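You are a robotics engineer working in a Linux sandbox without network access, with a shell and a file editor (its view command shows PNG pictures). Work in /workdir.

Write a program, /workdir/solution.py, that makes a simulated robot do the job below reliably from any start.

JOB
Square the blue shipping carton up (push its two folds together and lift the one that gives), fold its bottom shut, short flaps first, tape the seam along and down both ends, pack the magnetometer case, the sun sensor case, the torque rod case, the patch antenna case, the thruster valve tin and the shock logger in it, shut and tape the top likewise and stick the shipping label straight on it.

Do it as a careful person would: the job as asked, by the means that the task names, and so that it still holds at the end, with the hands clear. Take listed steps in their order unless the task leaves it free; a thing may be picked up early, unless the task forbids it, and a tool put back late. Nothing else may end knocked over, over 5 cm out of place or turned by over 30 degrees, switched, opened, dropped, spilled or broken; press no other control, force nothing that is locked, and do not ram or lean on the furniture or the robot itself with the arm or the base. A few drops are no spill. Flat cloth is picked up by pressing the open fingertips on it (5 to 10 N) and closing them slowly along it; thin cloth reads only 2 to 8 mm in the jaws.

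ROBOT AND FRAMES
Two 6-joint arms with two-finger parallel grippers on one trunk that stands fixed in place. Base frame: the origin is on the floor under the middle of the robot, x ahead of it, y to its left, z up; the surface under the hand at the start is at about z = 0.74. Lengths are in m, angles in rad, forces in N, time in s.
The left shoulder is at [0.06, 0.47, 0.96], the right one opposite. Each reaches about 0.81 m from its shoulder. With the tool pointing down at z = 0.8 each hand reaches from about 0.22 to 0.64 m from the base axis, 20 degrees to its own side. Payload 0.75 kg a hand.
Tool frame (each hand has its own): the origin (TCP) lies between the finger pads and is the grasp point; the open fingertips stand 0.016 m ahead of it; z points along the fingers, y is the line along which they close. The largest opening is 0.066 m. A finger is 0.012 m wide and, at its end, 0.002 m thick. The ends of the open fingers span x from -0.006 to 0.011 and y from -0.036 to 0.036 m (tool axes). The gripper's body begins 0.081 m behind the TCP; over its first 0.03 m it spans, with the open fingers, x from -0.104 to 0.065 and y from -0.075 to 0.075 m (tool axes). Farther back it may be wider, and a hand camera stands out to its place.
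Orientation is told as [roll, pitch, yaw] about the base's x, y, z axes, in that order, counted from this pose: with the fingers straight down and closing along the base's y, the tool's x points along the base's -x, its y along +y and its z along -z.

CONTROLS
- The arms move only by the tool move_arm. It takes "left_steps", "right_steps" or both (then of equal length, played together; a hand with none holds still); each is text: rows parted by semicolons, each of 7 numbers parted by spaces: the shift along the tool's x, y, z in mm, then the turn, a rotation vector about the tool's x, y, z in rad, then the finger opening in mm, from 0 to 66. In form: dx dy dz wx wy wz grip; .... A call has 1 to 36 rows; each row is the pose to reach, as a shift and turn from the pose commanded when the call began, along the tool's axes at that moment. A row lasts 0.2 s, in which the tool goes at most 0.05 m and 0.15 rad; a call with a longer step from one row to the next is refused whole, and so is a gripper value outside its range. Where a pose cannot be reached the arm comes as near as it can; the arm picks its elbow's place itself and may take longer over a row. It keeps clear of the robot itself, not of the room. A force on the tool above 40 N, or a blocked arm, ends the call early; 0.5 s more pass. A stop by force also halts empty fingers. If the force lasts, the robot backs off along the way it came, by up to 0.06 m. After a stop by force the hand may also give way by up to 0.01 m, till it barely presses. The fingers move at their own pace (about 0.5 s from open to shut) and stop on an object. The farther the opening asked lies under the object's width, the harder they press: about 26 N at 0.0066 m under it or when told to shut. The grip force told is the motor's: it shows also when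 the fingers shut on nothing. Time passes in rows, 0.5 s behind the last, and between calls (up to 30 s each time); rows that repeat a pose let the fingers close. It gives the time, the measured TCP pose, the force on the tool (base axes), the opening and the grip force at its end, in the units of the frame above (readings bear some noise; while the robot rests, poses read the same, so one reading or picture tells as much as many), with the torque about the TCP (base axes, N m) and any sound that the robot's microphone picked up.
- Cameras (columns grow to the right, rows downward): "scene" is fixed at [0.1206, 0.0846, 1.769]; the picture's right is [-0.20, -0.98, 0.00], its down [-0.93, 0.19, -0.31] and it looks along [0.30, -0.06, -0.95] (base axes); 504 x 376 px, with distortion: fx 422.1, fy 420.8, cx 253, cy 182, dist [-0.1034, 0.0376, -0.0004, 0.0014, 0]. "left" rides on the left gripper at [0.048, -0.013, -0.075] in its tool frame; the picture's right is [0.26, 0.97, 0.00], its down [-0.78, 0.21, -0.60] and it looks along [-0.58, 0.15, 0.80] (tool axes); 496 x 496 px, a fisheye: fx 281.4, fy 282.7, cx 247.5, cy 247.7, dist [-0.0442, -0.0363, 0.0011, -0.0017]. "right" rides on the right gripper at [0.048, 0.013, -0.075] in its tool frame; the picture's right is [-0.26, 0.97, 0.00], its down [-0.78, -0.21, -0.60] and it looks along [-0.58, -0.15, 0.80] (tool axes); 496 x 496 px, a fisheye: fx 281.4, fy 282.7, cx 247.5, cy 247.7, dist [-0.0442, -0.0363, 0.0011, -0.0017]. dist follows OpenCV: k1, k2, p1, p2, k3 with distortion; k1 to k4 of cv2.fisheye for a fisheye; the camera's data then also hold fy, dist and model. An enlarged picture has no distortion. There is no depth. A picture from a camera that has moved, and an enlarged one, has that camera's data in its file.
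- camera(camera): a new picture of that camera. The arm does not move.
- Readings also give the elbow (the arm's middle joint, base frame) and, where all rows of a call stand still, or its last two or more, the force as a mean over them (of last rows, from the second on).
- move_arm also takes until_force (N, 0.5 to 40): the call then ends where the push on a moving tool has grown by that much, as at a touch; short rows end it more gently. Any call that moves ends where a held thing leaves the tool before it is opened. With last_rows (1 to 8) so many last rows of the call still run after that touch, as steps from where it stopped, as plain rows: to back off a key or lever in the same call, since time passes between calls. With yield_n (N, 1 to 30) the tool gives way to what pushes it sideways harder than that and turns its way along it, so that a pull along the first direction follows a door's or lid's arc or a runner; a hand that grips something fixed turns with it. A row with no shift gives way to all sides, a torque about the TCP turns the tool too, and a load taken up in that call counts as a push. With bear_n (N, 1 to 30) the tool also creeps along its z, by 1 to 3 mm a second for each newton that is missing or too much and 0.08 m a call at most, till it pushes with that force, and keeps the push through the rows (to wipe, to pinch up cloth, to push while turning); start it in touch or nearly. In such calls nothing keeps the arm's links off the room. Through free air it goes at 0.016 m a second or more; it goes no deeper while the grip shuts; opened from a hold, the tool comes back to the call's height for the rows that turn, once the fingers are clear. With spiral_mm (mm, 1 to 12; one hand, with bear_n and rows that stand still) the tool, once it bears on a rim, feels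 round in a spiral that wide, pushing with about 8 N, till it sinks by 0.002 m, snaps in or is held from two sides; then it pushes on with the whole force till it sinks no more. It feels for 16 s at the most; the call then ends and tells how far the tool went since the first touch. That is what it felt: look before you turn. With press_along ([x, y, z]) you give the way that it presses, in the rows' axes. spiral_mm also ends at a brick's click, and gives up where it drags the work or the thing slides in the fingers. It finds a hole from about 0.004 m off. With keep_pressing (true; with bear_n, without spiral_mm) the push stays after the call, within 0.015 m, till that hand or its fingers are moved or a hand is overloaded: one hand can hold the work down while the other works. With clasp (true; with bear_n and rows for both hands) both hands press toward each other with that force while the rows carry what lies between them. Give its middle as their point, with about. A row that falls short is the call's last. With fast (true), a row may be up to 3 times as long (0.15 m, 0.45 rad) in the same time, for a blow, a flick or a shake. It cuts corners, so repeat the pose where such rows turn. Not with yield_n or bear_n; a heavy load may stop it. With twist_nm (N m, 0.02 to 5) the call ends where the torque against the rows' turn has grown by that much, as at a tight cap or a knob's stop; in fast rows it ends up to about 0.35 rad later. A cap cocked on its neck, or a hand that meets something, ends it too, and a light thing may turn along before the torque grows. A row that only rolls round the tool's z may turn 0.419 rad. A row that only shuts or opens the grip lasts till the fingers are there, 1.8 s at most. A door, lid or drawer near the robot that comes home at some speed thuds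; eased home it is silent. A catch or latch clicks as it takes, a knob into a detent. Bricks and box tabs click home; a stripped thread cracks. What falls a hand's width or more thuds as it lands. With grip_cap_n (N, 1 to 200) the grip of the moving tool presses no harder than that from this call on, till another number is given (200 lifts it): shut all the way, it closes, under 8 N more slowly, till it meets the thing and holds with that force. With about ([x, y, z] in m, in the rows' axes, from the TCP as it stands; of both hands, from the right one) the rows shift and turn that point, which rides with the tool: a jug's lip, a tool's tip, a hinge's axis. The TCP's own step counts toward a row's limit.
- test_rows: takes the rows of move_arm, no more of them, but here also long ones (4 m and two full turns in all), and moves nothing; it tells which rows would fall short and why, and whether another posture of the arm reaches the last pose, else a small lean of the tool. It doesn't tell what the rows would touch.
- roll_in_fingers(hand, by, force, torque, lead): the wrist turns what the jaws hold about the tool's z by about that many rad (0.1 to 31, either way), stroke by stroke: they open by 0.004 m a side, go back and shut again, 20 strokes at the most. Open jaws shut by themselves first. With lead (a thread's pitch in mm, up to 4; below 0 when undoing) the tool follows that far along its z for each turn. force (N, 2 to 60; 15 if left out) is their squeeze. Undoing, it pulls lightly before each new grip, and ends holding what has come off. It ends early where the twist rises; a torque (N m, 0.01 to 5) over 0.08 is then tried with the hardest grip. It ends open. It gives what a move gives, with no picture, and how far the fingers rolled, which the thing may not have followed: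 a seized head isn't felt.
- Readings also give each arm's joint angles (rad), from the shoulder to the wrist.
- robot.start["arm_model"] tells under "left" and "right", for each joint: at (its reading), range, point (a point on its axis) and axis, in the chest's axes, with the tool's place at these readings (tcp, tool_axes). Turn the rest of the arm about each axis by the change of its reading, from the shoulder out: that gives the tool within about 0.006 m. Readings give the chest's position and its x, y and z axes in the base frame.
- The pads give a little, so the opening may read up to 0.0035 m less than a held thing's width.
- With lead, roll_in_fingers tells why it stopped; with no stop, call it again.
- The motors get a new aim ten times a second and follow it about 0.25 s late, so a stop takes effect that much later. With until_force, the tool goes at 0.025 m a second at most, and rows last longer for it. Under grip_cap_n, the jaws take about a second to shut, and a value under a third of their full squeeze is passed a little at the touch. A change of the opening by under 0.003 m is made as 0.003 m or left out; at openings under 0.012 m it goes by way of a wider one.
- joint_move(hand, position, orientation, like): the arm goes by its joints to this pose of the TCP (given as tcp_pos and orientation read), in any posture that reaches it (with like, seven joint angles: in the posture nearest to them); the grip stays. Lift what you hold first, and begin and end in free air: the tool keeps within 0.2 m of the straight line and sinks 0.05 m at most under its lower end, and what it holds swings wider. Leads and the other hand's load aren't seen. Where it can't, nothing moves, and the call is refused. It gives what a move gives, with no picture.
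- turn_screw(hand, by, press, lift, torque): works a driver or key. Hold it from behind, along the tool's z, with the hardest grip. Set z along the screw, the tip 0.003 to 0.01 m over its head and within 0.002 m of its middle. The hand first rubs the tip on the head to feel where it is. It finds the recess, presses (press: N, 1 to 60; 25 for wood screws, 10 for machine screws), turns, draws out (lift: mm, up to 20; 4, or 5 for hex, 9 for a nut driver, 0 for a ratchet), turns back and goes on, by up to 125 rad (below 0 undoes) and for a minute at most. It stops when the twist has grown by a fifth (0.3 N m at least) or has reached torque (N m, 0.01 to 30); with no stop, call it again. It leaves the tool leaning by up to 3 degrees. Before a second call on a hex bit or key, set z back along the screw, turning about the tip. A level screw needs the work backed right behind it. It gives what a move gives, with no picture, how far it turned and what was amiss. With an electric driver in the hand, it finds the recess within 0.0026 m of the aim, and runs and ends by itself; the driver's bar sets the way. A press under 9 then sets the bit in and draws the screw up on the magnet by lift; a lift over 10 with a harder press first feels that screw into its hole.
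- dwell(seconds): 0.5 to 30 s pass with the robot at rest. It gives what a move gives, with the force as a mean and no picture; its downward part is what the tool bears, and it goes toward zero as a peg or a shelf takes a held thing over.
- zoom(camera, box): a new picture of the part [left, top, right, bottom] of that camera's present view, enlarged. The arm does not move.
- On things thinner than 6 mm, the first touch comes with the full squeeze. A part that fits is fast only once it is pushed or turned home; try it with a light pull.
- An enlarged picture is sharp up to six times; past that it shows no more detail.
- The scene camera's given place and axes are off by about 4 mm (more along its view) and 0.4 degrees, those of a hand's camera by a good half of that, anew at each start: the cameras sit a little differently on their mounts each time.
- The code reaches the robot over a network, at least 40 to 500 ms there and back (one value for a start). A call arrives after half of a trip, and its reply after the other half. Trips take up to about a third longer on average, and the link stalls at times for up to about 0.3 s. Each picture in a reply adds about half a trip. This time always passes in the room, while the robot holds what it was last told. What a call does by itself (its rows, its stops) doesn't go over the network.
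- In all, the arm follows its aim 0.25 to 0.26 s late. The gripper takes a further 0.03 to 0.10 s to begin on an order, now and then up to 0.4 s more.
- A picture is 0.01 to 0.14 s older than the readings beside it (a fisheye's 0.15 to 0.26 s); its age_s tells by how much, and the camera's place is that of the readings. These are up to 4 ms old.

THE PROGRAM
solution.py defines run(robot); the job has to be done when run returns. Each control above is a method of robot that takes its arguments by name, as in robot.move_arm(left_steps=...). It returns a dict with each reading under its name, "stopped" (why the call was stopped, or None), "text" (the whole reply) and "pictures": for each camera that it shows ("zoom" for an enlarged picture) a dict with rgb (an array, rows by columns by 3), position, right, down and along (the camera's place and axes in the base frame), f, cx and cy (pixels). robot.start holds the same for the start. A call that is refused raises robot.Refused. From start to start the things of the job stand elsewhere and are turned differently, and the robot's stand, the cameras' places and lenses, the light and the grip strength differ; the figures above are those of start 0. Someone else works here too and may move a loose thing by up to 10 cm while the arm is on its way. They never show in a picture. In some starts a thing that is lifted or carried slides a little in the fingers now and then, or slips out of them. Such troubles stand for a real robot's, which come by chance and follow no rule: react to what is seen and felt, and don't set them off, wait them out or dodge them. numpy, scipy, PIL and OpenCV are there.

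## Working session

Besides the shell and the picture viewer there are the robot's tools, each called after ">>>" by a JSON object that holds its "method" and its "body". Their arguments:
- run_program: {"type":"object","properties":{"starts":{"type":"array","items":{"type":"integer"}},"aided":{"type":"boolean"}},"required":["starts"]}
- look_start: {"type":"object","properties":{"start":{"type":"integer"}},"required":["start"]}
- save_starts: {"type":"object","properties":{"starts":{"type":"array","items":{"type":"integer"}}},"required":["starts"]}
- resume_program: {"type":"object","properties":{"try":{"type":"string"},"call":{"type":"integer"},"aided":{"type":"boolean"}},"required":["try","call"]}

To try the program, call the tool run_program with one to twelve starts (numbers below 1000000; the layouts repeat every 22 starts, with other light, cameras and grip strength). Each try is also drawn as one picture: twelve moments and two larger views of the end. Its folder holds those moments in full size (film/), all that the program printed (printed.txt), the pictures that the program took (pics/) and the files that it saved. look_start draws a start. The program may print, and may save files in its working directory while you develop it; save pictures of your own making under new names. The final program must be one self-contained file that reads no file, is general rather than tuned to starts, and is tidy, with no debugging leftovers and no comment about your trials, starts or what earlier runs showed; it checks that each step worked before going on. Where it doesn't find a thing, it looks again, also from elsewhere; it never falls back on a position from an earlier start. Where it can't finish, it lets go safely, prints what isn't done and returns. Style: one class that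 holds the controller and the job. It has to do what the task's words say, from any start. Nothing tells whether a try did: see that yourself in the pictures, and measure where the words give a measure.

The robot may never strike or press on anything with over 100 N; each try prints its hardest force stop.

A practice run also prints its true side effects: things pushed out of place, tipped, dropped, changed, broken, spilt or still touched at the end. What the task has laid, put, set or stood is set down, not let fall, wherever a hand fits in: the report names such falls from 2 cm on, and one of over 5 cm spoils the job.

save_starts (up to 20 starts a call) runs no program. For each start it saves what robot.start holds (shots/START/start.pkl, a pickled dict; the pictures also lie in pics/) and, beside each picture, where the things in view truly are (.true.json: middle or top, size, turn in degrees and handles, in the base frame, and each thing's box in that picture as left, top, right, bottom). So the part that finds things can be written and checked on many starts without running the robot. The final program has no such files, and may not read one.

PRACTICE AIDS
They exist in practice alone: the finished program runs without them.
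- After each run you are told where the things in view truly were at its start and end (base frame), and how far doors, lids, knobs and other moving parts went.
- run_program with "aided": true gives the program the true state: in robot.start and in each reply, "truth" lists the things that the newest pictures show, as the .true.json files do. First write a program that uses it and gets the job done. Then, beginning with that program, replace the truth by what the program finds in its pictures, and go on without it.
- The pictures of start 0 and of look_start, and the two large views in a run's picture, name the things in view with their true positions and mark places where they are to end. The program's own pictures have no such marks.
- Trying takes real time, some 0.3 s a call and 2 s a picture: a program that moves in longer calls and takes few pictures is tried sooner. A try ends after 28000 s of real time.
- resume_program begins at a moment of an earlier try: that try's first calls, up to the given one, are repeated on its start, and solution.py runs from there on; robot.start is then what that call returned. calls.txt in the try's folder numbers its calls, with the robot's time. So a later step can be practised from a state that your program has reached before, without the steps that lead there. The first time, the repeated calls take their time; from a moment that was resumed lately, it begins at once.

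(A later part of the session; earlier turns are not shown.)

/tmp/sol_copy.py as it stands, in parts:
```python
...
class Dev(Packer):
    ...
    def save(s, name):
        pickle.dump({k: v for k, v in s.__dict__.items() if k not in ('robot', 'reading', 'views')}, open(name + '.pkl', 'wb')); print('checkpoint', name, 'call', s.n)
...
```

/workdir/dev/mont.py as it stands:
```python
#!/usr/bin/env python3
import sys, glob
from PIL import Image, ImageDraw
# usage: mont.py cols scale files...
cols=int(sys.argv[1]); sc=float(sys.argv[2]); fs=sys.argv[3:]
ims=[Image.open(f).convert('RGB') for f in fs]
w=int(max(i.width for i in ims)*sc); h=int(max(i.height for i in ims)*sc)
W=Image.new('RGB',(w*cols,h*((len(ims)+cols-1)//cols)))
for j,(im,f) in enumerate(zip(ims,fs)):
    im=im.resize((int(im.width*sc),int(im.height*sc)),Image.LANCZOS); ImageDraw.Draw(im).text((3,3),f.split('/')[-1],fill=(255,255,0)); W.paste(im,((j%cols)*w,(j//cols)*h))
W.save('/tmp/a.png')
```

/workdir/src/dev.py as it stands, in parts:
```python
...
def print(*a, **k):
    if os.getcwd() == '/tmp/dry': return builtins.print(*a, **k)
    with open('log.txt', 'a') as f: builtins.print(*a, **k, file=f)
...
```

```bash
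cd /workdir/src; cat 70_pack.py 75_label.py 80_job.py; cat y.py
```

```text
    # ------------------------------------------------------------ packing

    def item_grasps(self, name, pitches):
        """Ways (hand pose in the thing's frame, width, pitch) to take a thing from the table by two of its sides."""
        T = self.where(name)
        edges = [e for e in self.boxes(name)[:, 1:].reshape(-1, 3) if abs(e[2]) < 0.002 and 0.009 < math.hypot(*e) < 0.029]
        for roll, pitch, edge, sign in itertools.product((0, 12, -12), pitches, edges, (1, -1)):
            tip = (*T[:2, 3], TABLE + 0.006 + 0.00011 * abs(pitch) + 0.0005 * abs(roll))
            yield inverse(T) @ facing(tip, -UP, y=edge * sign) @ rolled(roll) @ pitched(pitch), 2 * math.hypot(*edge), pitch

    def best_grasp(self, name, then=lambda hand, grasp: 1):
        """The easiest (ease, hand, grasp, joint angles over it); then(hand, grasp) tells how easy it is to go on with it."""
        T, best = self.where(name), (0,)

        def path(grasp):
            H = T @ grasp[0]
            return {hand: [backed(H, 0.085), H, shifted(backed(H, 0.03), UP * 0.03)]}

        for hand, pitch in itertools.product(sorted(HANDS, key=lambda hand: math.dist(SHOULDER[hand], T[:3, 3])), PITCHES):
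            grasps = list(self.item_grasps(name, [pitch]))
            try:
                grasp, q = self.easiest("take the " + name, grasps, path, name, "table", least=1.2 * best[0], most=0.7,
                                        opening=grasps[0][1] + 0.018)
            except Failed:
                continue
            ease = min(self.ease, then(hand, grasp))
            if ease > 1.2 * best[0]:
                best = ease, hand, grasp, q[hand]
        return best

    def glide(self, hand, path, speed, slack=0.008):
        """Lead a hand along a path. Tells whether nothing holds it back at the end."""
        return self.move({hand: path}, speed, rest=1) and np.linalg.norm(self.lag(hand)) < slack

    def pick(self, name, *then):
        """Take a thing up from the table. Gives the hand that holds it, and the grasp."""
        chosen = []

        def plan():
            ease, *chosen[:] = self.best_grasp(name, *then)
            if not ease:
                raise Failed(f"there is no room to take the {name}")
            self.park(OTHER[chosen[0]])
            return {chosen[0]: (chosen[2], chosen[1][1] + 0.018)}

        self.approach(name, plan)
        hand, (hold, width, _), _ = chosen
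        H = self.where(name) @ hold
        if not (self.glide(hand, [backed(H, 0.035), backed(H, 0.012)], 0.07) and self.glide(hand, H, 0.03)):
            raise Failed(f"the fingers don't get round the {name}")
        self.set_grip({hand: 0})
        if abs(self.gap(hand) - width) > 0.006:
            raise Failed(f"the {name} isn't between the fingers")
        self.hold(hand, name, hold)
        self.move({hand: [shifted(H, UP * 0.012), shifted(backed(H, 0.03), UP * 0.03)]}, 0.05)
        return chosen[:2]

    def put(self, hand, name, path, q):
        """Take what a hand holds down a path, set it on what it meets in the last stretch, and go back the same way."""
        self.travel(hand, q)
        if not self.glide(hand, path[1:-1], 0.07, 0.012):
            raise Failed(f"something is in the way of the {name}")
        for t in (0.35, 0.7, 1):
            if not self.glide(hand, blend(path[-2], path[-1], t), 0.03):
                break
        T = self.at(hand) @ inverse(self.holds[name])
        self.let_go(hand, self.gap(hand) + 0.013)
        self.move({hand: path[-2::-1]}, 0.07)
        return T

    def draw_nearer(self, name):
        """Draw a thing toward a shoulder, with the fingertips pressed on its top, if there is room for that."""
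        T, boxes, others = self.where(name), self.boxes(name), self.surroundings(name, "table")
        top, balls = vec(*T[:2, 3], corners(boxes)[..., 2].max()), balls_round(boxes)

        def shift(hand, turn):
            return rot(UP * rad(turn)) @ unit((SHOULDER[hand] - top) * (1, 1, 0)) * 0.09

        def path(choice):
            hand, turn, tilt, swivel = choice
            by = shift(hand, turn)
            H = pointing(top - unit(by) * min(ITEMS[name][:2]) / 4, -unit(shift(hand, swivel)), tilt, x=-UP)
            return {hand: [shifted(backed(H, 0.04), UP * 0.04), shifted(H, UP * 0.008), H, shifted(H, by),
                           shifted(H, by + UP * 0.05)]}

        choices = [(hand, turn, tilt, swivel) for turn in (0, 25, -25, 50, -50) for hand in HANDS
                   if min(clearance(balls + (*shift(hand, turn) * t, 0), others) for t in (0.3, 0.6, 1)) > 0.003
                   for tilt in (30, 40, 50) for swivel in (0, 25, -25)]
        try:
            choice, q = self.easiest("", choices, path, name, opening=0.016, least=0.2, most=0.6)
        except Failed:
            return
        hand = choice[0]
        _, over, first, last, away = path(choice)[hand]
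        self.park(OTHER[hand])
        self.travel(hand, q[hand], 0.016)
        self.move({hand: over}, 0.06)
        self.move({hand: [self.pressing(hand, H, -UP * 6) for H in (first, last)] + [away]}, 0.03)
        self.expect(name, shifted(T, shift(*choice[:2])))
        self.park(hand)
        self.check_place(name)

    def set_aside(self, name, ease):
        """Move a thing to where it is out of the way and easy to reach, if ease() is low and that can be done."""
        if name in self.fallen:
            self.check_place(name)
        for _ in range(2):
            if ease() < 0.3 and self.best_grasp(name)[0] < 0.3:
                self.draw_nearer(name)
        if ease() < 0.3 and self.best_grasp(name)[0]:
            self.put_aside(self.pick(name)[0])

    def put_aside(self, hand):
        """Set what a hand holds down on a free place that is easy to reach."""
        name = self.holding[hand]
        T, hold = self.taken_from[name], self.holds[name]
        taken = np.vstack([self.surroundings("table", "platform"), self.work_space()])

        def path(choice):
            place, turn = choice
            H = turned(T @ hold, UP * turn, T[:3, 3])
            H = shifted(H, place - T[:3, 3] - UP * 0.001)
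            return {hand: [shifted(backed(H, 0.03), UP * 0.04), shifted(H, UP * 0.02), H]}

        places = [p for p in level_grid((self.edge + 0.07, -0.6), (0.6, 0.6), 0.025, T[2, 3]).reshape(-1, 3)
                  if 0.3 < math.dist(p[:2], SHOULDER[hand][:2]) < 0.53]
        places.sort(key=lambda p: math.dist(p, T[:3, 3]) - 8 * min(clearance(vec(*p, 0)[None], taken), 0.085))
        lying = azimuth((T @ hold)[:3, 0])
        choices = [(p, azimuth(SHOULDER[hand] - p) - lying + rad(turn)) for p in places[:12] for turn in (0, 60, -60)]
        choice, q = self.easiest("set down the " + name, choices, path, "table", most=0.6)
        self.expect(name, resting_on(self.put(hand, name, path(choice)[hand], q[hand]), T))
        self.park(hand)
        self.check_place(name)

    def work_space(self, longer=0.07, wider=0.11, ahead=0.02):
        """Where the carton is going to stand, with a margin."""
        x, y = self.spots(ACROSS)[0][:2, 3]
        return box((x + ahead, y, TABLE), (WIDTH + wider, LENGTH + longer, 0.4))

    def make_room(self):
        """Clear the carton's place, and bring in what would be hard to reach once it stands there."""
        def ease():
            carton, self.fixtures[CARTON] = self.base.pop(CARTON), self.work_space(0.04, 0.04, 0)
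            ease = self.best_grasp(name)[0]
            self.base[CARTON] = carton
            del self.fixtures[CARTON]
            return ease * (clearance(balls_round(self.boxes(name)), self.work_space()) > 0)

        self.look_round()
        for name in ITEMS:
            if not self.attempt(self.set_aside, name, ease):
                self.clear_hands()

    def slot_search(self, hand, name, grasp, T):
        """Ways for a held thing into its slot.

        The gripper's rail is nearly as wide as the carton. So the hand leans to the slot, and keeps each end of the
        rail away from its flap while that end passes the rim.
        """
        (x, y), (hold, width, own) = SLOTS[name], grasp
        ends = carton_boxes(SQUARE, np.zeros(4), SQUARE)[[3, 4, 9, 10]]
        body = np.vstack([finger_balls(width + 0.013), PALM])

        def path(choice):
            sign, pitch, lean = choice
            roll = math.degrees(math.asin(y / (0.112 * math.cos(rad(pitch)))))
            R = rolled(roll) @ facing((0, 0, 0), -UP, y=(0, sign, 0)) @ pitched(pitch)
            thing = corners(placed(R @ inverse(hold), SHAPES[name])).reshape(-1, 3)
            low = shifted(R, vec(x, y, FLOOR - thing[:, 2].min()) - thing.mean(0) * (1, 1, 0))
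            to_rim = HINGE[0] + FLAP - np.sort(apply(low, RAIL)[:, 2].reshape(2, 2, 2).min(axis=(0, 2)))
            first, second = [shifted(low, (0, aside * np.sign(y), up))
                             for aside, up in zip((0.005, -0.008), to_rim + (-0.005, 0.008))]
            high = turned(first, (0, rad(lean) * (1 if hand == LEFT else -1), 0), first[:3, 3])
            high = shifted(high, (-0.3 * x, 0, 0.215 - to_rim[0]))
            return [high, blend(high, first, 0.5), first, second, shifted(low, UP * 0.04), low]

        def margin(choice):
            return min(clearance(np.c_[apply(H, body[:, :3]), body[:, 3]], ends) for H in path(choice))

        pitches = [own + more for more in (0, 6, -6, 12, -12, 18, -18, 24, -24)
                   if -37 < own + more < 31 and ITEMS[name][0] * abs(more) < 1.5]
        choices = ((sign, pitch, lean) for least, most in ((0.011, 1), (0.004, 0.011)) for pitch in pitches
                   for lean in (0, 15, 30) for sign in (1, -1) if least < margin((sign, pitch, lean)) <= most)
        return choices, lambda choice: {hand: [T @ H for H in path(choice)]}, width

    def ease_of_packing(self, T, most=0.9):
        for name in filter(self.base.__contains__, ITEMS):
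            hand = min(HANDS, key=lambda hand: math.dist(SHOULDER[hand], self.where(name)[:3, 3]))
            most = max(self.ease_of(self.slot_search(hand, name, next(self.item_grasps(name, [pitch])), T), most=most)
                       for pitch in (12, -24))
        return most

    def fell_in(self, name):
        """Tells whether a thing that slipped out of the hand went into the carton."""
        def over_carton(margin):
            return (np.abs(apply(inverse(self.where(CARTON)), self.where(name)[:3, 3])[:2]) < vec(LENGTH, WIDTH) / 2 + margin).all()

        likely = over_carton(0.05)
        try:
            self.check_place(name)
        except Failed:
            if likely:
                return True
            raise
        return over_carton(0)

    def pack(self, name):
        def ease(hand, grasp):
            return self.ease_of(self.slot_search(hand, name, grasp, self.where(CARTON)), most=0.7)

        if name in self.fallen and self.fell_in(name):
            del self.base[name]
            return
        self.check_place(name)
        if self.best_grasp(name, ease)[0] < 0.3:
            self.see_carton()
            if self.ease_of_packing(self.where(CARTON)) < 0.3:
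                self.park(*HANDS)
                self.slide_open(ACROSS, self.ease_of_packing)
            self.set_aside(name, lambda: self.best_grasp(name, ease)[0])
        hand, grasp = self.pick(name, ease)
        self.see_carton()
        choices, path, _ = self.slot_search(hand, name, grasp, self.where(CARTON))
        choice, q = self.easiest("pack the " + name, choices, path, CARTON, most=0.7, laden=False)
        self.put(hand, name, path(choice)[hand], q[hand])

    # ------------------------------------------------------------ labelling

    def at_label(self, L, along, up, pitch, skew):
        """The right hand, with one finger over the other, at the near end of a label."""
        return L @ pointing(vec(along - LABEL_SIZE[0] / 2, 0, up), vec(1, 0, 0), 90 - pitch, x=(0, 1, 0)) @ pitched(skew)

    def peeling(self, choice):
        return [self.at_label(self.where(LABEL), along, up, *choice) for along, up in
                ((-0.06, 0.06), (-0.035, 0.01), (-0.01, 0), (0.012, -0.003), (0, 0.02), (-0.03, 0.07), (-0.1, 0.14))]

    def label_spot(self):
        return self.where(CARTON) @ pose((0, 0.04, TOP))

    def laying(self, height, back=0.0, pitch=25):
        """The right hand, so high over the carton, with the label's far end in its place."""
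        return self.at_label(self.label_spot(), LABEL_SIZE[0] - math.sqrt(0.01 - height ** 2) - back, height, pitch, self.skew)

    def lowering(self):
        return [shifted(self.laying(0.06), UP * 0.03)] + [self.laying(height) for height in (0.06, 0.05, 0.04, 0.03, 0.02, 0.012)]

    def take_label(self):
        """Pinch the end of the label that stands out from its feeder, and peel it off."""
        chosen = []

        def can_lay(skew):
            self.skew = skew
            return rehearse(RIGHT, self.lowering())[0] > 0.2

        def plan():
            choices = [(pitch, skew) for skew in filter(can_lay, (0, 15, -15, 22, -30)) for pitch in (35, 42, 28, 50, 22)]
            chosen[:] = self.easiest("take the label", choices, lambda choice: {RIGHT: self.peeling(choice)},
                                     LABEL, "feeder", opening=0.024, most=0.5)
            return {RIGHT: (chosen[1][RIGHT], OPEN)}

        self.approach(LABEL, plan)
        path = self.peeling(chosen[0])
        self.move({RIGHT: [path[1], (path[2], 0.024)]}, 0.06)
        self.move({RIGHT: path[3]}, 0.03, rest=1)
        self.set_grip({RIGHT: 0})
        self.move({RIGHT: path[4:6]}, 0.03)
        self.move({RIGHT: path[6]}, 0.05)
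        self.hold(RIGHT, LABEL, inverse(self.where(LABEL)) @ path[3])
        self.skew = chosen[0][1]

    def stick_label(self):
        """Lay the label's far end on the near flap, press it on with the left hand, let go and press on the rest."""
        L = self.label_spot()

        def finger(along, up, turn, tilt):
            return L @ pointing(vec(along, 0, up), heading(SQUARE + rad(turn)), tilt, x=(1, 0, 0))

        def paths(choice):
            return {RIGHT: self.lowering(), LEFT: [finger(0.038, 0.06, *choice), finger(-0.038, 0, *choice)]}

        def press(*alongs):
            for along in alongs:
                over, near, on = [finger(along, up, *choice) for up in (0.025, 0.008, 0)]
                self.move({LEFT: [over, near]}, 0.06)
                self.move({LEFT: self.pressing(LEFT, on, -UP * 8)}, 0.03, rest=2)
                self.move({LEFT: over}, 0.06)

        choice, q = self.easiest("lay the label", itertools.product((30, 50, 70), (40, 50)), paths, CARTON, laden=False, most=0.5)
        self.travel(RIGHT, q[RIGHT])
        self.move({RIGHT: self.lowering()[1:]}, 0.03)
        self.travel(LEFT, q[LEFT], 0)
        press(0.038, 0.005)
        self.let_go(RIGHT, 0.012)
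        self.move({RIGHT: [self.laying(0.012, 0.03), self.laying(0.04, 0.045, 35)]}, 0.04)
        press(-0.038)
        self.move({LEFT: finger(0, 0.08, *choice)})
        self.park(*HANDS)
        self.expect(LABEL, L, 0.01, 0.1)

    def label(self):
        self.see_carton()
        if not self.holding[RIGHT]:
            self.take_label()
        self.stick_label()

    def check_label(self):
        self.see_carton()
        if not self.see(LABEL, SCENE, 0.015):
            raise Failed("the label isn't seen on the carton")
        if apart(self.where(LABEL), self.where(CARTON))[1] > rad(8):
            raise Failed("the label is crooked")

    # ------------------------------------------------------------ the job

    def shut_and_tape(self):
        """Fold the upper flaps, the short ones first, and tape them, going on from where they are seen to be."""
        self.see_carton(self.flaps(), *[(a, 88, b, 88) for a, b in ((0, 0), (48, 48), (90, 48), (48, 90))], (0, 0, 0, 0))
        if self.flaps()[1::2].min() < 76:
            self.fold_short_flaps()
        if self.flaps()[::2].max() < 20:
            self.slide_open(ASLANT, self.ease_of_taping)
        self.fold_long_flaps()
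        self.take_gun()
        self.lay_tape()

    def turn_over(self):
        if not self.lower_flaps:
            self.lower_flaps = SQUARE
            self.expect_carton(self.where(CARTON) @ rolled(180), (90, 0, 0, 0, 0))
        self.make_room()
        self.stand_up(self.ease_of_packing)

    def clear_hands(self):
        """Draw the hands back from what they touch, lay down what they hold, and park them."""
        for hand in sorted(HANDS, key=lambda hand: bool(self.holding[hand])):
            name, T = self.holding[hand], self.at(hand)
            if not name and self.reading[hand + "_grip_force"] > 5:
                self.let_go(hand, self.gap(hand) + 0.015)
            path = [T, backed(T, 0.008), shifted(backed(T, 0.012), UP * 0.06)]
            if T[2, 3] < 1 and rehearse(hand, path, start=self.posture(hand))[0]:
                self.move({hand: path}, 0.06)
            if name == GUN:
                self.lift_gun()
                self.put_gun_back()
            elif name in ITEMS:
                self.put_aside(hand)
            self.park(hand)

    def attempt(self, step, *arguments):
        """Do a step. After a mishap, clear the hands and begin it anew. Tells whether it got done."""
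        for again in range(4):
            try:
                if again:
                    self.clear_hands()
                step(*arguments)
                return True
            except (Failed, self.robot.Refused) as mishap:
                print(f"Mishap: {mishap}.")
        return False

    def steps(self):
        return [("find the things", self.survey), ("check the arms by their cameras", self.calibrate),
                ("make room", self.make_room), ("square the carton up", self.square_up),
                ("stand it bottom up", self.stand_up), ("shut and tape its bottom", self.shut_and_tape),
                ("put the tape gun down", self.return_gun), ("turn the carton over", self.turn_over),
                *[("pack the " + name, self.pack, name) for name in ITEMS],
                ("shut and tape the top", self.shut_and_tape), ("put the tape gun back", self.return_gun),
                ("stick the label on", self.label), ("see that the label is straight", self.check_label)]

    def do_job(self):
        undone, stuck = [], False
        for words, step, *arguments in self.steps():
            if stuck or not self.attempt(step, *arguments):
                undone.append(words)
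                stuck = stuck or step != self.return_gun
        self.attempt(self.clear_hands)
        print(f"Not done: {'; '.join(undone)}." if undone else "The carton is packed, taped and labelled.")


def run(robot):
    Packer(robot).do_job()
def run(robot, first=0, load=None, last=99):
    def go(s):
        for i, (words, *step) in list(enumerate(s.steps()))[first:last + 1]:
            print('==', i, words); ok = s.attempt(*step); s.told(); s.checkpoint('s%d' % i)
            if not ok:
                print('NOT DONE', words); builtins.print('NOT DONE', words)
                if step[0] != s.return_gun: break
            if i in (4, 6, 7, 15): T = s.where(CARTON); print('NOTE %.2f,%.2f,%d' % (*T[:2, 3], round(math.degrees(azimuth(T[:3, 0])))), '')
            if i == 13: s.park(*HANDS)
            if i in (6, 13, 15, 17): s.shot('p%02d' % i, SCENE, s.where(CARTON)[:3, 3] + UP * 0.04, 0.17)
        s.attempt(s.clear_hands)
    stages(robot, go, load=load)
```

```bash
cd /workdir/src; cat [0-8][0-9]_*.py > /tmp/final.py; awk 'length>120' /tmp/final.py | wc -l; awk 'length>130' /tmp/final.py | wc -l; python3 -m pyflakes /tmp/final.py 2>&1 | head; python3 -m pycodestyle --max-line-length=130 /tmp/final.py 2>&1 | head
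python3 - <<'E'
import ast,re,collections
src=open('/tmp/final.py').read(); t=ast.parse(src)
names=collections.Counter(re.findall(r'\b\w+\b',src))
for n in ast.walk(t):
    if isinstance(n,ast.FunctionDef) and names[n.name]<2: print('unused def',n.name)
for n in t.body:
    if isinstance(n,ast.Assign):
        for x in ast.walk(n):
            if isinstance(x,ast.Name) and isinstance(x.ctx,ast.Store) and names[x.id]<2: print('unused const',x.id)
for f in ast.walk(t):
    if isinstance(f,ast.FunctionDef):
        st={x.id for x in ast.walk(f) if isinstance(x,ast.Name) and isinstance(x.ctx,ast.Store)}|{a.arg for a in f.args.args}
        ld={x.id for x in ast.walk(f) if isinstance(x,ast.Name) and isinstance(x.ctx,ast.Load)}
        for v in st-ld-{'_','self'}: print('unused var',f.name,v)
for a in set(re.findall(r'self\.(\w+)',src)):
    if len(re.findall(r'self\.'+a+r'\b',src))<2 and 'def '+a not in src: print('attr once',a)
print([f.name for f in ast.walk(t) if isinstance(f,ast.FunctionDef) and f.col_offset<=4 and not ast.get_docstring(f)])
E
cat dev.py tr.py; ls /workdir/runs | tail -15
```

```text
51
5
python3.13: No module named pyflakes
python3.13: No module named pycodestyle
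unused def run
unused def __init__
unused var at_short_flap across
unused var topple_gun over
['vec', 'unit', 'heading', 'azimuth', 'wrap', 'rot', 'rotvec', 'pose', 'upright', 'apply', 'inverse', 'shifted', 'pitched', 'rolled', 'turned', 'blend', 'forward', 'joint_room', 'spare_reach', 'box', 'placed', 'grown', 'drum', 'corners', 'clearance', 'finger_balls', 'carton_boxes', 'camera_pose', 'project', 'on_level', 'sample', 'filled', 'silhouette', 'rim_points', 'circle', 'around', 'level_grid', 'run', '__init__', 'call', 'read_pose', 'read_joints', 'offsets', 'gap', 'set_grip', 'lose', 'let_go', 'posture', 'park', 'where', 'has_moved', 'shear', 'ease_of_clasping', 'flaps', 'short_flap_path', 'long_flap_search', 'grasp_handle', 'bear_gun', 'see_gun', 'return_gun', 'put_gun_back', 'stroke', 'seam_search', 'ease_of_taping', 'hold_beside_seam', 'roll_off_top', 'ease_of_packing', 'pack', 'peeling', 'label_spot', 'lowering', 'label', 'check_label', 'turn_over', 'steps', 'do_job']


import pickle, time
from PIL import Image
np.set_printoptions(precision=3, suppress=True, linewidth=200)
import builtins, os
def print(*a, **k):
    if os.getcwd() == '/tmp/dry': return builtins.print(*a, **k)
    with open('log.txt', 'a') as f: builtins.print(*a, **k, file=f)
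NAMES = {'blue shipping carton': CARTON, 'red tape gun': GUN}
class Dev(Packer):
    def __init__(s, robot, resumed=False):
        s.n = 0; s.truth = {}; s.views = []; s.note(robot.start)
        if resumed: s.robot = robot; s.reading = robot.start
        else: super().__init__(robot)
    def note(s, r):
        for t in r.get('truth', []) or []: s.truth[NAMES.get(t['name'], t['name'].replace('blue shipping carton ', ''))] = t
    def call(s, control, **k):
        s.n += 1; r = super().call(control, **k); s.note(r)
        if 'heard' in r.get('text', ''): print('      <%d %s>' % (s.n, r.get('heard')))
        if 'out of reach' in r.get('text', ''): print('SHORT', s.n, [l for l in r['text'].split('\n') if 'out of reach' in l])
        if r.get('stopped'): s.show('STOP ' + str(r['stopped'])[:100])
        return r
    def show(s, tag=''):
        o = f"[{s.n}] t={s.reading['time']:.0f} {tag}"
        for h in HANDS:
            o += f" | {h[0]} {s.at(h)[:3,3]} e{np.round(s.lag(h)*1000).astype(int)} F{np.round(s.reading[h+'_force']).astype(int)} g{s.gap(h)*1000:.1f}" + (f"/{s.reading[h+'_grip_force']:.0f}" if s.reading[h+'_grip_force'] > 2 else '')
        print(o)
    def save(s, name):
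        pickle.dump({k: v for k, v in s.__dict__.items() if k not in ('robot', 'reading', 'views')}, open(name + '.pkl', 'wb')); print('checkpoint', name, 'call', s.n)
    def checkpoint(s, name): s.last = np.r_[s.reading['time'], s.reading['left_tcp_pos'], s.reading['right_tcp_pos']]; s.save(name)
    def restore(s, path):
        f = Packer.__new__(Packer); f.hold_still = lambda h: None
        try: Packer.__init__(f, s.robot)
        except Exception: pass
        del f.hold_still; s.__dict__.update(f.__dict__); s.__dict__.update(pickle.load(open(path, "rb")))
    def view(s, camera, points=None, margin=0.03):
        v = super().view(camera, points, margin); v['n'] = s.n; s.views.append(v); return v
    def drawn(s, name, view, state):
        v = dict(view, pose=s.true_camera(view, state)[0]); im = v['rgb'].copy(); im[v['hidden'] > 0] += np.uint8([25, 0, 0]) * (im[v['hidden'] > 0] < 200)
        b = s.boxes(name, state, True); e, sh, _ = rim(v, b)
        for u in project(v, rim_points(b, e, sh)): cv2.circle(im, tuple(np.round(u * 8).astype(int).tolist()), 8, (0, 255, 0), -1, shift=3)
        return im
    def fit(s, name, view, reach, *a):
        r = super().fit(name, view, reach, *a); T = s.where(name, r[1])
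        if getattr(s, 'quiet', 0): return r
        Image.fromarray(s.drawn(name, view, r[1])).save(f"f{view['n']:04d}_{name.split()[0]}.png")
        print(f"  [{view['n']}] fit {name.split()[0]} {view['camera']} {r[0]:.2f} {T[:3,3]} {math.degrees(azimuth(T[:3,0])):.1f}", np.round(np.degrees(r[1][PART[FOLDS]])) if name == CARTON else '', np.round(np.degrees(r[1][PART['zero', view['camera']]] + r[1][PART['play', view['camera']]]), 1) if view['camera'] in HANDS else '')
        return r
    def shot(s, name, cam=SCENE, p=None, r=0.22):
        v = s.view(cam, p, r)
        if name: Image.fromarray(v['rgb']).save(name + '.png')
        return v
    def told(s, tag=''):
        c = s.truth.get(CARTON); g = s.truth.get(GUN)
        print(tag, 'truth', c and (c['centre'], c['yaw'], c['tilt']), ' '.join(''.join(w[0] for w in k.split()) + f"={v['now']:.0f}" for k, v in s.truth.items() if 'now' in v), *(('gun', g['centre'], g['yaw'], g['tilt']) if g and getattr(s, 'gunlog', 0) else ()))
    def rep(s, name=None, p=(0.38, -0.02, 0.9), r=0.22): s.show(); s.shot(name, SCENE, p, r); s.told(name or '')
    def move(s, paths, speed=0.15, rest=0, **o):
        r = super().move(paths, speed, rest, **o); s.show('mv'); return r
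    def easiest(s, what, *a, **k):
        r = super().easiest(what, *a, **k); print('  easiest', what, r[0], {h: np.round(q, 1) for h, q in r[1].items()}); return r
import traceback, re, glob, json
def stages(robot, *steps, load=None):
    s = Dev(robot, bool(load))
    if load:
        st = re.search(r'start(\d+)', os.environ.get('DRY', '') or os.getcwd()); st = st and st.group(1)
        for f in sorted(glob.glob(f'/workdir/runs/*/{load}.pkl'))[::-1]:
            d = pickle.load(open(f, 'rb'))
            if os.environ.get('DRY') and f'start{st}/' in f or not os.environ.get('DRY') and np.allclose(d['last'][1:], np.r_[robot.start['left_tcp_pos'], robot.start['right_tcp_pos']], atol=0.002) and abs(d['last'][0] - robot.start['time']) < 31: s.restore(f); print('from', f); break
        else: raise SystemExit('no checkpoint')
        if os.environ.get('DRY'): s.call('dwell', seconds=0.5)
    try:
        for i, step in enumerate(steps):
            print('==', getattr(step, '__name__', step)); s.whys = 0 if i == len(steps) - 1 - int(os.environ.get('BACK', 0)) or not os.environ.get('DRY') else 99
            if isinstance(step, str) and step[0] == '>': s.last = np.r_[s.reading['time'], s.reading['left_tcp_pos'], s.reading['right_tcp_pos']]; s.save(step[1:])
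            elif isinstance(step, str): getattr(s, step)(); s.told()
            else: step(s); s.told()
    except Exception: print(traceback.format_exc()[-900:])
    s.show('end'); return s
def why(s, hand, poses, *but, opening=None):
    o = []
    for q in postures(hand, poses[0]):
        w = dict(room=9, reach=9, bend=9, gap=(9, ''))
        for i, T in enumerate(poses):
            q = solve(hand, T, q)
            if q is None: w['lost'] = i; break
            b = arm_balls(hand, q, s.grip[hand] if opening is None else opening, *s.held[hand])
            g = min([(round(clearance(b, x), 3), n[:6], i) for n, x in {**s.fixtures, **{n: s.boxes(n) for n in s.base}}.items() if n not in but])
            w.update(room=round(min(w['room'], joint_room(q)), 2), reach=round(min(w['reach'], spare_reach(hand, T)), 3), bend=round(min(w['bend'], abs(q[4])), 2), gap=min(w['gap'], g))
        o.append(str(w).replace('np.float64', ''))
    return ' || '.join(o)
def brief(c): return [brief(v) for v in c] if isinstance(c, tuple) else c if isinstance(c, str) else 'T' if np.ndim(c) > 1 else np.round(c, 3).tolist()
def easiest_dev(s, what, choices, paths, *but, **k):
    choices = list(choices)
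    try: r = Packer.easiest(s, what, choices, paths, *but, **k)
    except Failed:
        if k.get('least') or not what and not os.environ.get('THEN') or os.environ.get('WHAT', '') not in what: raise
        s.whys = getattr(s, 'whys', 0) + 1
        for c in choices[::1 + len(choices) // int(os.environ.get('WHY', 4))] * (s.whys <= int(os.environ.get('WHYS', 0 if os.environ.get('DRY') else 2))):
            for h, p in paths(c).items(): print('   why', brief(c), h, why(s, h, p, *but, opening=k.get('opening')))
        raise
    if not what: return r
    e = {h: round(rehearse(h, p, s.room(h, *HANDS, *but, opening=k.get('opening'), laden=k.get('laden', True)), r[1][h])[0], 2) for h, p in paths(r[0]).items()}
    s.lines = getattr(s, 'lines', {}); s.lines[what, tuple(r[1])] = ('  easiest', what, brief(r[0]), {h[0]: (float(e[h]), np.round(q, 1).tolist()) for h, q in r[1].items()}); return r
Dev.easiest = easiest_dev

def travel_dev(s, *a, **k):
    for l in getattr(s, 'lines', {}).values(): print(*l)
    s.lines = {}; return Packer.travel(s, *a, **k)
Dev.travel = travel_dev

def upper_side_dev(s, T):
    r = Packer.upper_side(s, T); view = s.views[-1]
    middle = upright((*placed(T, s.hull())[0, 0, :2], TABLE + 0.18), azimuth(T[:3, 0]))
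    top = apply(middle, level_grid((-0.09, -0.066), (0.09, 0.066), 0.003, 0))
    print('  UPPER', r, 'expected', round(T[2, 2]), [round(float(sample(likeness(name, view), project(view, top)).mean()), 3) for name in (TAPE, LABEL)])
    return r
Dev.upper_side = upper_side_dev
def traced(fn, p=(0.4, -0.05, 0.85), split=0):
    def go(s):
        s.quiet = 0; m = s.move
        def mv(paths, *a, **k):
            n = max(len(v) if isinstance(v, list) else 0 for v in paths.values())
            for i in range(0, n, split) if split and n > split else [None]:
                r = m(paths if i is None else {h: v[i:i + split] for h, v in paths.items()}, *a, **k)
                s.shot(f'm{s.n:03d}' if getattr(s, 'pics', 0) else None, SCENE, p, 0.25); s.told('     ')
                if not r: break
            return r
        s.move = mv
        try: fn(s)
        finally: del s.move
    go.__name__ = getattr(fn, '__name__', 'go')
    return go
def q(s): s.quiet = 1
def pics(s): s.pics = 1
110_start2
110_start4
110_start5
111_start66
111_start67
111_start68
111_start69
111_start70
111_start71
111_start72
111_start73
111_start74
111_start76
111_start77
111_start78
```

```bash
cd /workdir; python3 dev/mont.py 4 0.5 runs/111_start*/p13.png; python3 -c "
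from PIL import Image; print(Image.open('/tmp/a.png').size)"
```

```text
(1008, 564)
```

```bash
cd /workdir; python3 dev/mont.py 4 0.9 runs/111_start*/p13.png
```

```text
(no output)
```

View /tmp/a.png

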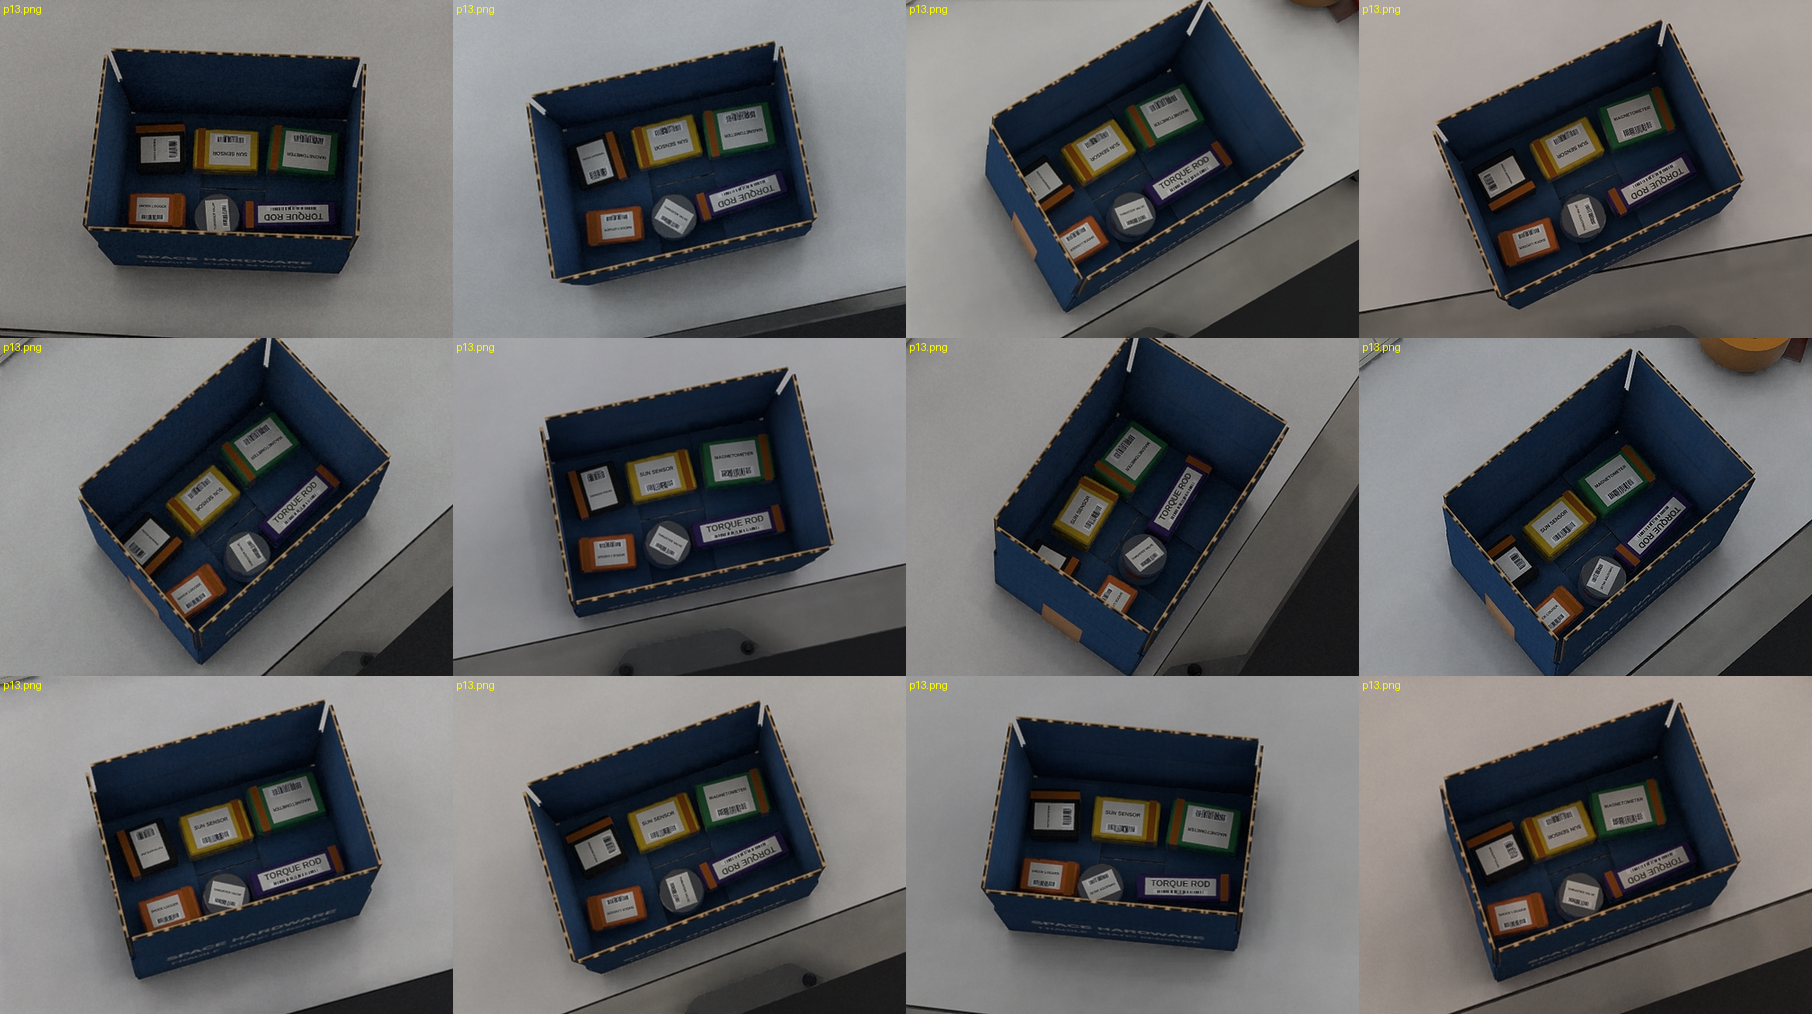

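```bash
cd /workdir; ls runs/111_start66 | head -20; ls runs/111_start66/film; ls runs/111_start66/f*_shipping.png; grep -n "shipping\|== 1[67]" runs/111_start66/log.txt | cut -c1-200; ls runs/111_start66/pics | tail -12
```

```text
calls.txt
f0006_carton.png
f0009_magnetometer.png
f0010_sun.png
f0011_torque.png
f0012_patch.png
f0013_patch.png
f0014_patch.png
f0015_thruster.png
f0016_shock.png
f0018_tape.png
f0019_shipping.png
f0022_carton.png
f0025_carton.png
f0028_carton.png
f0031_carton.png
f0035_carton.png
f0038_carton.png
f0041_carton.png
f0044_carton.png
00_0s.png
01_44s.png
02_97s.png
03_143s.png
04_205s.png
05_347s.png
06_483s.png
07_752s.png
08_907s.png
09_1060s.png
10_1308s.png
11_1523s.png
runs/111_start66/f0019_shipping.png
runs/111_start66/f0552_shipping.png
runs/111_start66/f0576_shipping.png
13:  [19] fit shipping scene 0.99 [ 0.653 -0.361  0.815] -1.7  
502:== 16 stick the label on
505:  [552] fit shipping right 0.98 [ 0.653 -0.361  0.815] -1.8  [-0.2  0.4 -0.7  1.2  1.8  1.7]
525:== 17 see that the label is straight
527:  [576] fit shipping scene 1.00 [ 0.325 -0.133  0.845] 148.8  
607_zoom.json
607_zoom.png
608_zoom.json
608_zoom.png
611_zoom.json
611_zoom.png
635_zoom.json
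635_zoom.png
636_zoom.json
636_zoom.png
637_zoom.json
637_zoom.png
```

```bash
cd /workdir; python3 dev/mont.py 3 1.1 runs/111_start66/f0019_shipping.png runs/111_start66/f0552_shipping.png runs/111_start66/f0576_shipping.png runs/111_start66/film/00_0s.png runs/111_start66/film/11_1523s.png runs/111_start67/film/11_*.png; sed -n 502,530p runs/111_start66/log.txt | cut -c1-220
```

```text
== 16 stick the label on
  [549] fit carton scene 0.89 [ 0.346 -0.101  0.792] 148.7 [89. 90. 90. 90. 90.] 
  easiest take the label [35, 0] {'r': (0.5, [0.4, 0.3, 2.2, 0.9, -0.4, 0.9])}
  [552] fit shipping right 0.98 [ 0.653 -0.361  0.815] -1.8  [-0.2  0.4 -0.7  1.2  1.8  1.7]
[553] t=1450 mv | l [0.148 0.609 1.042] e[-3 -2 -1] F[-1  1 -1] g40.1 | r [ 0.586 -0.358  0.816] e[0 1 1] F[-4 -1  3] g24.1
[554] t=1451 mv | l [0.148 0.609 1.042] e[-3 -2 -1] F[0 0 0] g40.1 | r [ 0.609 -0.359  0.813] e[1 0 1] F[-5 -1  2] g24.1
[556] t=1460 mv | l [0.148 0.609 1.042] e[-3 -2 -1] F[0 0 0] g40.1 | r [ 0.565 -0.358  0.883] e[-1  0 -2] F[ 5  1 -3] g0.3/22
[557] t=1464 mv | l [0.148 0.609 1.042] e[-3 -2 -1] F[ 0  0 -1] g40.1 | r [ 0.496 -0.356  0.953] e[ 0  0 -2] F[ 5  1 -2] g0.3/22
  easiest lay the label [30, 40] {'r': (0.98, [0.5, 0.7, 1.4, 0.9, 1.8, -0.7]), 'l': (0.8, [-1.1, 0.6, 1.3, -0.5, 0.7, -0.3])}
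[559] t=1474 mv | l [0.148 0.609 1.042] e[-3 -2 -1] F[0 0 0] g40.1 | r [ 0.361 -0.156  0.858] e[0 1 2] F[-7 -2  2] g0.3/22
[561] t=1483 mv | l [ 0.291 -0.117  0.853] e[-2 -1  1] F[ 1 -2  2] g0.0/19 | r [ 0.362 -0.156  0.858] e[1 1 1] F[-5 -3  3] g0.3/23
[562] t=1486 mv | l [ 0.29  -0.115  0.845] e[ 2 -7 22] F[ 0  2 18] g0.0/18 | r [ 0.363 -0.156  0.857] e[2 1 1] F[-5 -2  3] g0.3/22
[563] t=1487 mv | l [ 0.29  -0.116  0.869] e[-3 -1  0] F[ 0  0 -3] g0.0/18 | r [ 0.363 -0.156  0.857] e[2 1 1] F[-4 -2  3] g0.3/22
[564] t=1490 mv | l [ 0.32  -0.132  0.853] e[0 0 1] F[ 1 -2  2] g0.0/18 | r [ 0.363 -0.156  0.857] e[2 1 1] F[-4 -2  2] g0.3/22
[565] t=1492 mv | l [ 0.32  -0.131  0.846] e[ 4 -6 24] F[-1  3 17] g0.0/18 | r [ 0.363 -0.156  0.857] e[2 1 1] F[-4 -1  3] g0.3/22
[566] t=1494 mv | l [ 0.322 -0.132  0.869] e[ 1  1 -1] F[ 0  0 -3] g0.0/18 | r [ 0.363 -0.156  0.857] e[2 1 1] F[-3 -1  3] g0.3/22
[568] t=1498 mv | l [ 0.322 -0.133  0.872] e[2 0 3] F[ 0 -1 -2] g0.0/18 | r [ 0.392 -0.176  0.884] e[ 0  1 -1] F[ 9  4 -2] g12.2
[569] t=1501 mv | l [ 0.358 -0.155  0.853] e[0 0 0] F[ 1 -2  2] g0.0/18 | r [ 0.392 -0.176  0.884] e[-1  1  0] F[ 7  3 -2] g12.2
[570] t=1503 mv | l [ 0.357 -0.155  0.845] e[ 4 -7 27] F[-2  4 16] g0.0/18 | r [ 0.392 -0.176  0.884] e[-1  1  0] F[ 7  3 -2] g12.2
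[571] t=1505 mv | l [ 0.359 -0.154  0.87 ] e[2 1 0] F[ 0 -1 -3] g0.0/18 | r [ 0.392 -0.176  0.885] e[-1  1  0] F[ 6  2 -3] g12.2
[572] t=1507 mv | l [ 0.326 -0.134  0.924] e[ 1  1 -1] F[ 6 -9 -1] g0.0/18 | r [ 0.392 -0.175  0.885] e[-1  1  1] F[ 6  2 -2] g12.2
 truth ([0.395, -0.029, 0.792], -31.0, 90) lw=91 fbf=90 lbf=90 bw=89 bbf=90 ftf=90 ltf=90 btf=90 rw=91 rbf=90 rtf=90
checkpoint s16 call 574
== 17 see that the label is straight
  [575] fit carton scene 0.88 [ 0.347 -0.101  0.792] 149.0 [89. 90. 90. 90. 90.] 
  [576] fit shipping scene 1.00 [ 0.325 -0.133  0.845] 148.8  
 truth ([0.396, -0.028, 0.792], -31.0, 90) lw=91 fbf=90 lbf=90 bw=89 bbf=90 ftf=90 ltf=90 btf=90 rw=91 rbf=90 rtf=90
checkpoint s17 call 576
 truth ([0.396, -0.028, 0.792], -31.0, 90) lw=91 fbf=90 lbf=90 bw=89 bbf=90 ftf=90 ltf=90 btf=90 rw=91 rbf=90 rtf=90
```

View /tmp/a.png

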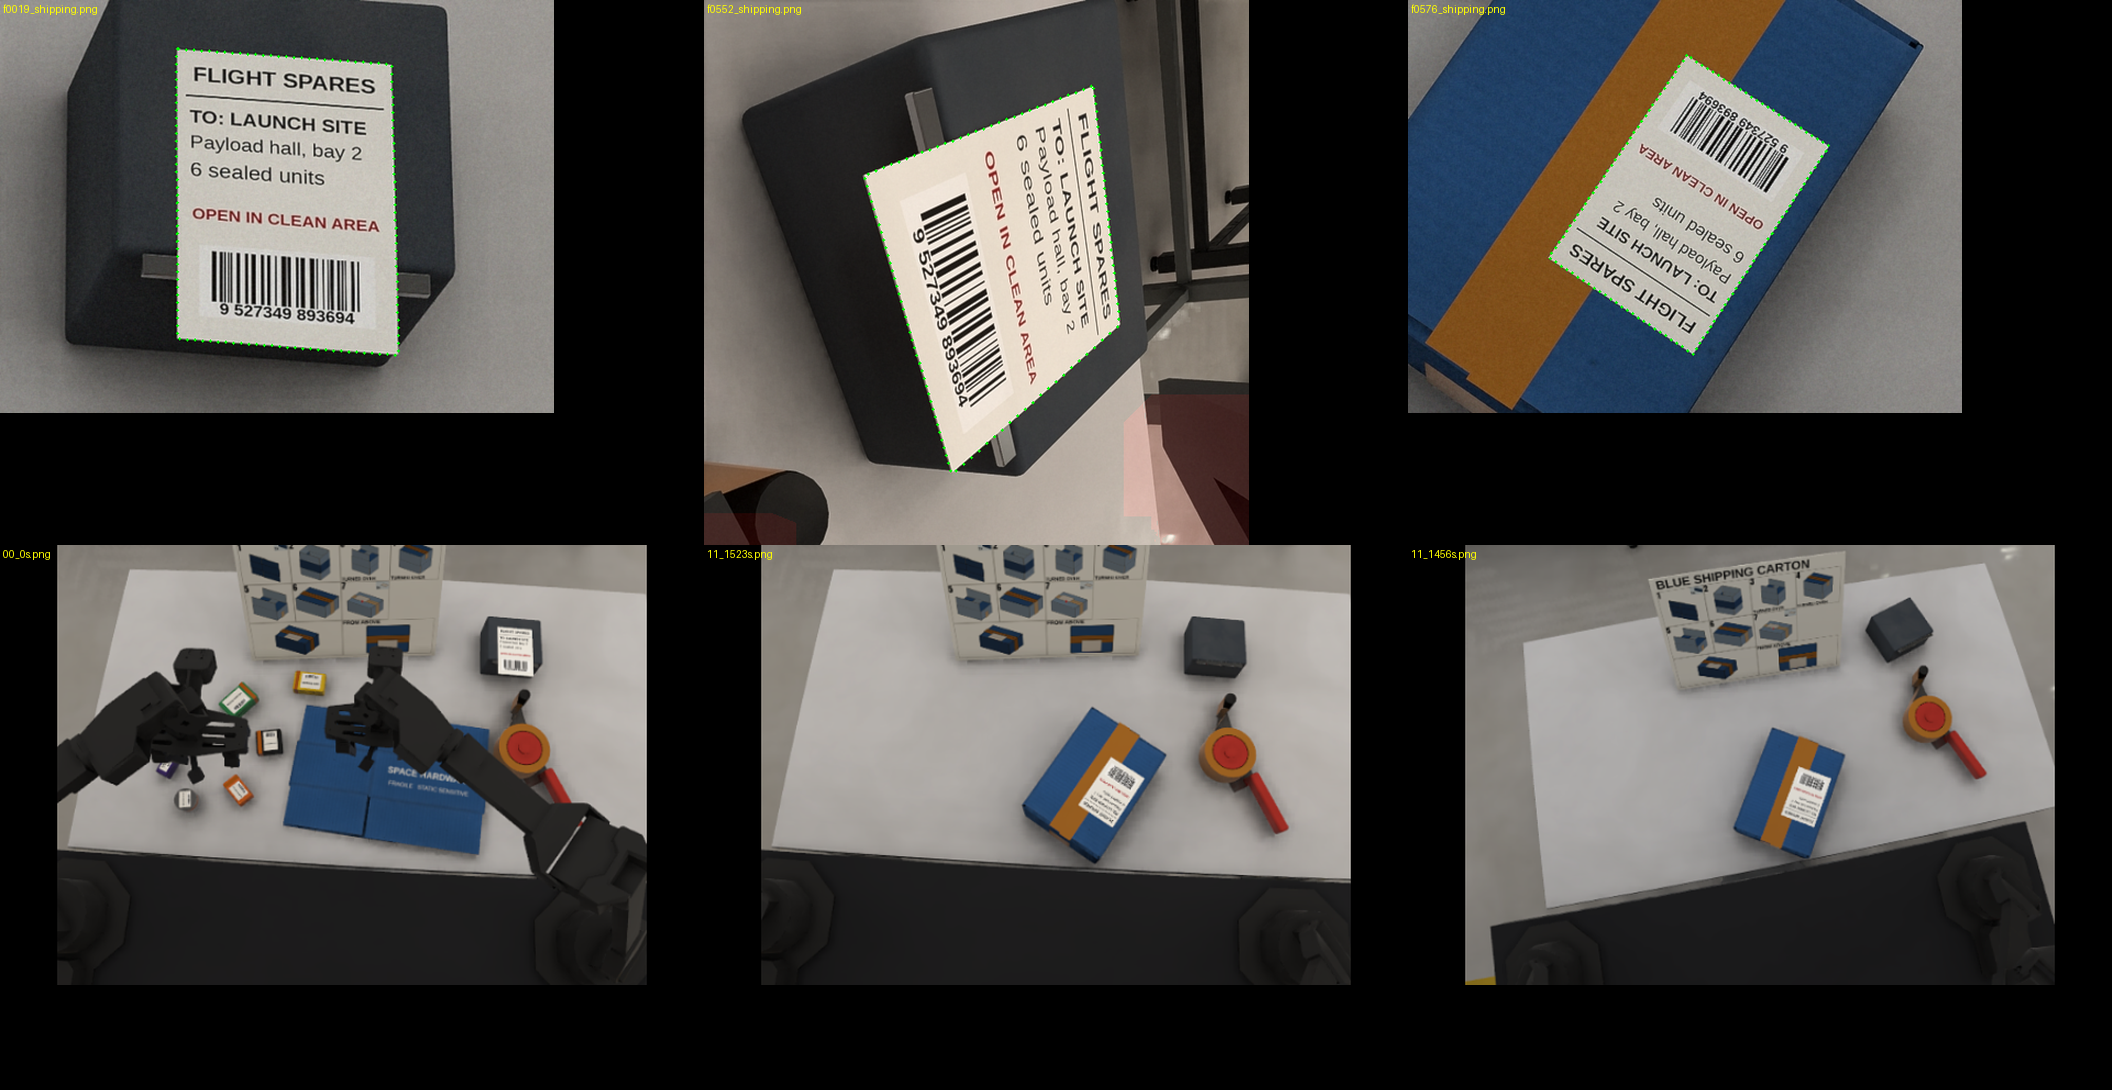

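```bash
cd /workdir; ls runs/111_start67/pics | head -8; python3 - <<'E'
from PIL import Image
import glob
ims=[]
for s,box in ((67,(170,0,370,140)),(66,(160,0,360,140))):
    im=Image.open(sorted(glob.glob(f'/workdir/runs/111_start{s}/film/11_*'))[0]); print(im.size)
    k=im.size[0]/536
    ims.append(im.crop([int(v*k) for v in box]).resize((1000,700),Image.LANCZOS))
o=Image.new('RGB',(2000,700)); o.paste(ims[0],(0,0)); o.paste(ims[1],(1000,0)); o.save('/tmp/a.png')
E
ls dev | head -80; ls runs/00[1-3]*/ | head -40
```

```text
000_left.json
000_left.png
000_right.json
000_right.png
000_scene.json
000_scene.png
007_zoom.json
007_zoom.png
(640, 400)
(640, 400)
cal1.py
cal2.py
cal3.py
cal4.py
cal5.py
cal6.py
dry.py
e1.py
e10.py
e11.py
e12.py
e13.py
e2.py
e3.py
e4.py
e5.py
e6.py
e7.py
e8.py
e9.py
fit1.py
fit2.py
fit3.py
flaps.py
last.sh
lay.py
lay2.py
layouts.pkl
lib.py
mk.sh
mont.py
off.py
sum.sh
tin
tin2.py
tin3.py
tinset.py
tintest.py
vis.py
runs/002_start7/:
calls.txt
carton.png
film
film.png
gun.png
label.png
pics
printed.txt
sign.png
sign1.png
sign2.png
sign3.png
sign4.png
solution.py

runs/003_start7/:
a.png
b.png
c.png
calls.txt
d.png
e.png
film
film.png
g.png
pics
printed.txt
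solution.py
```

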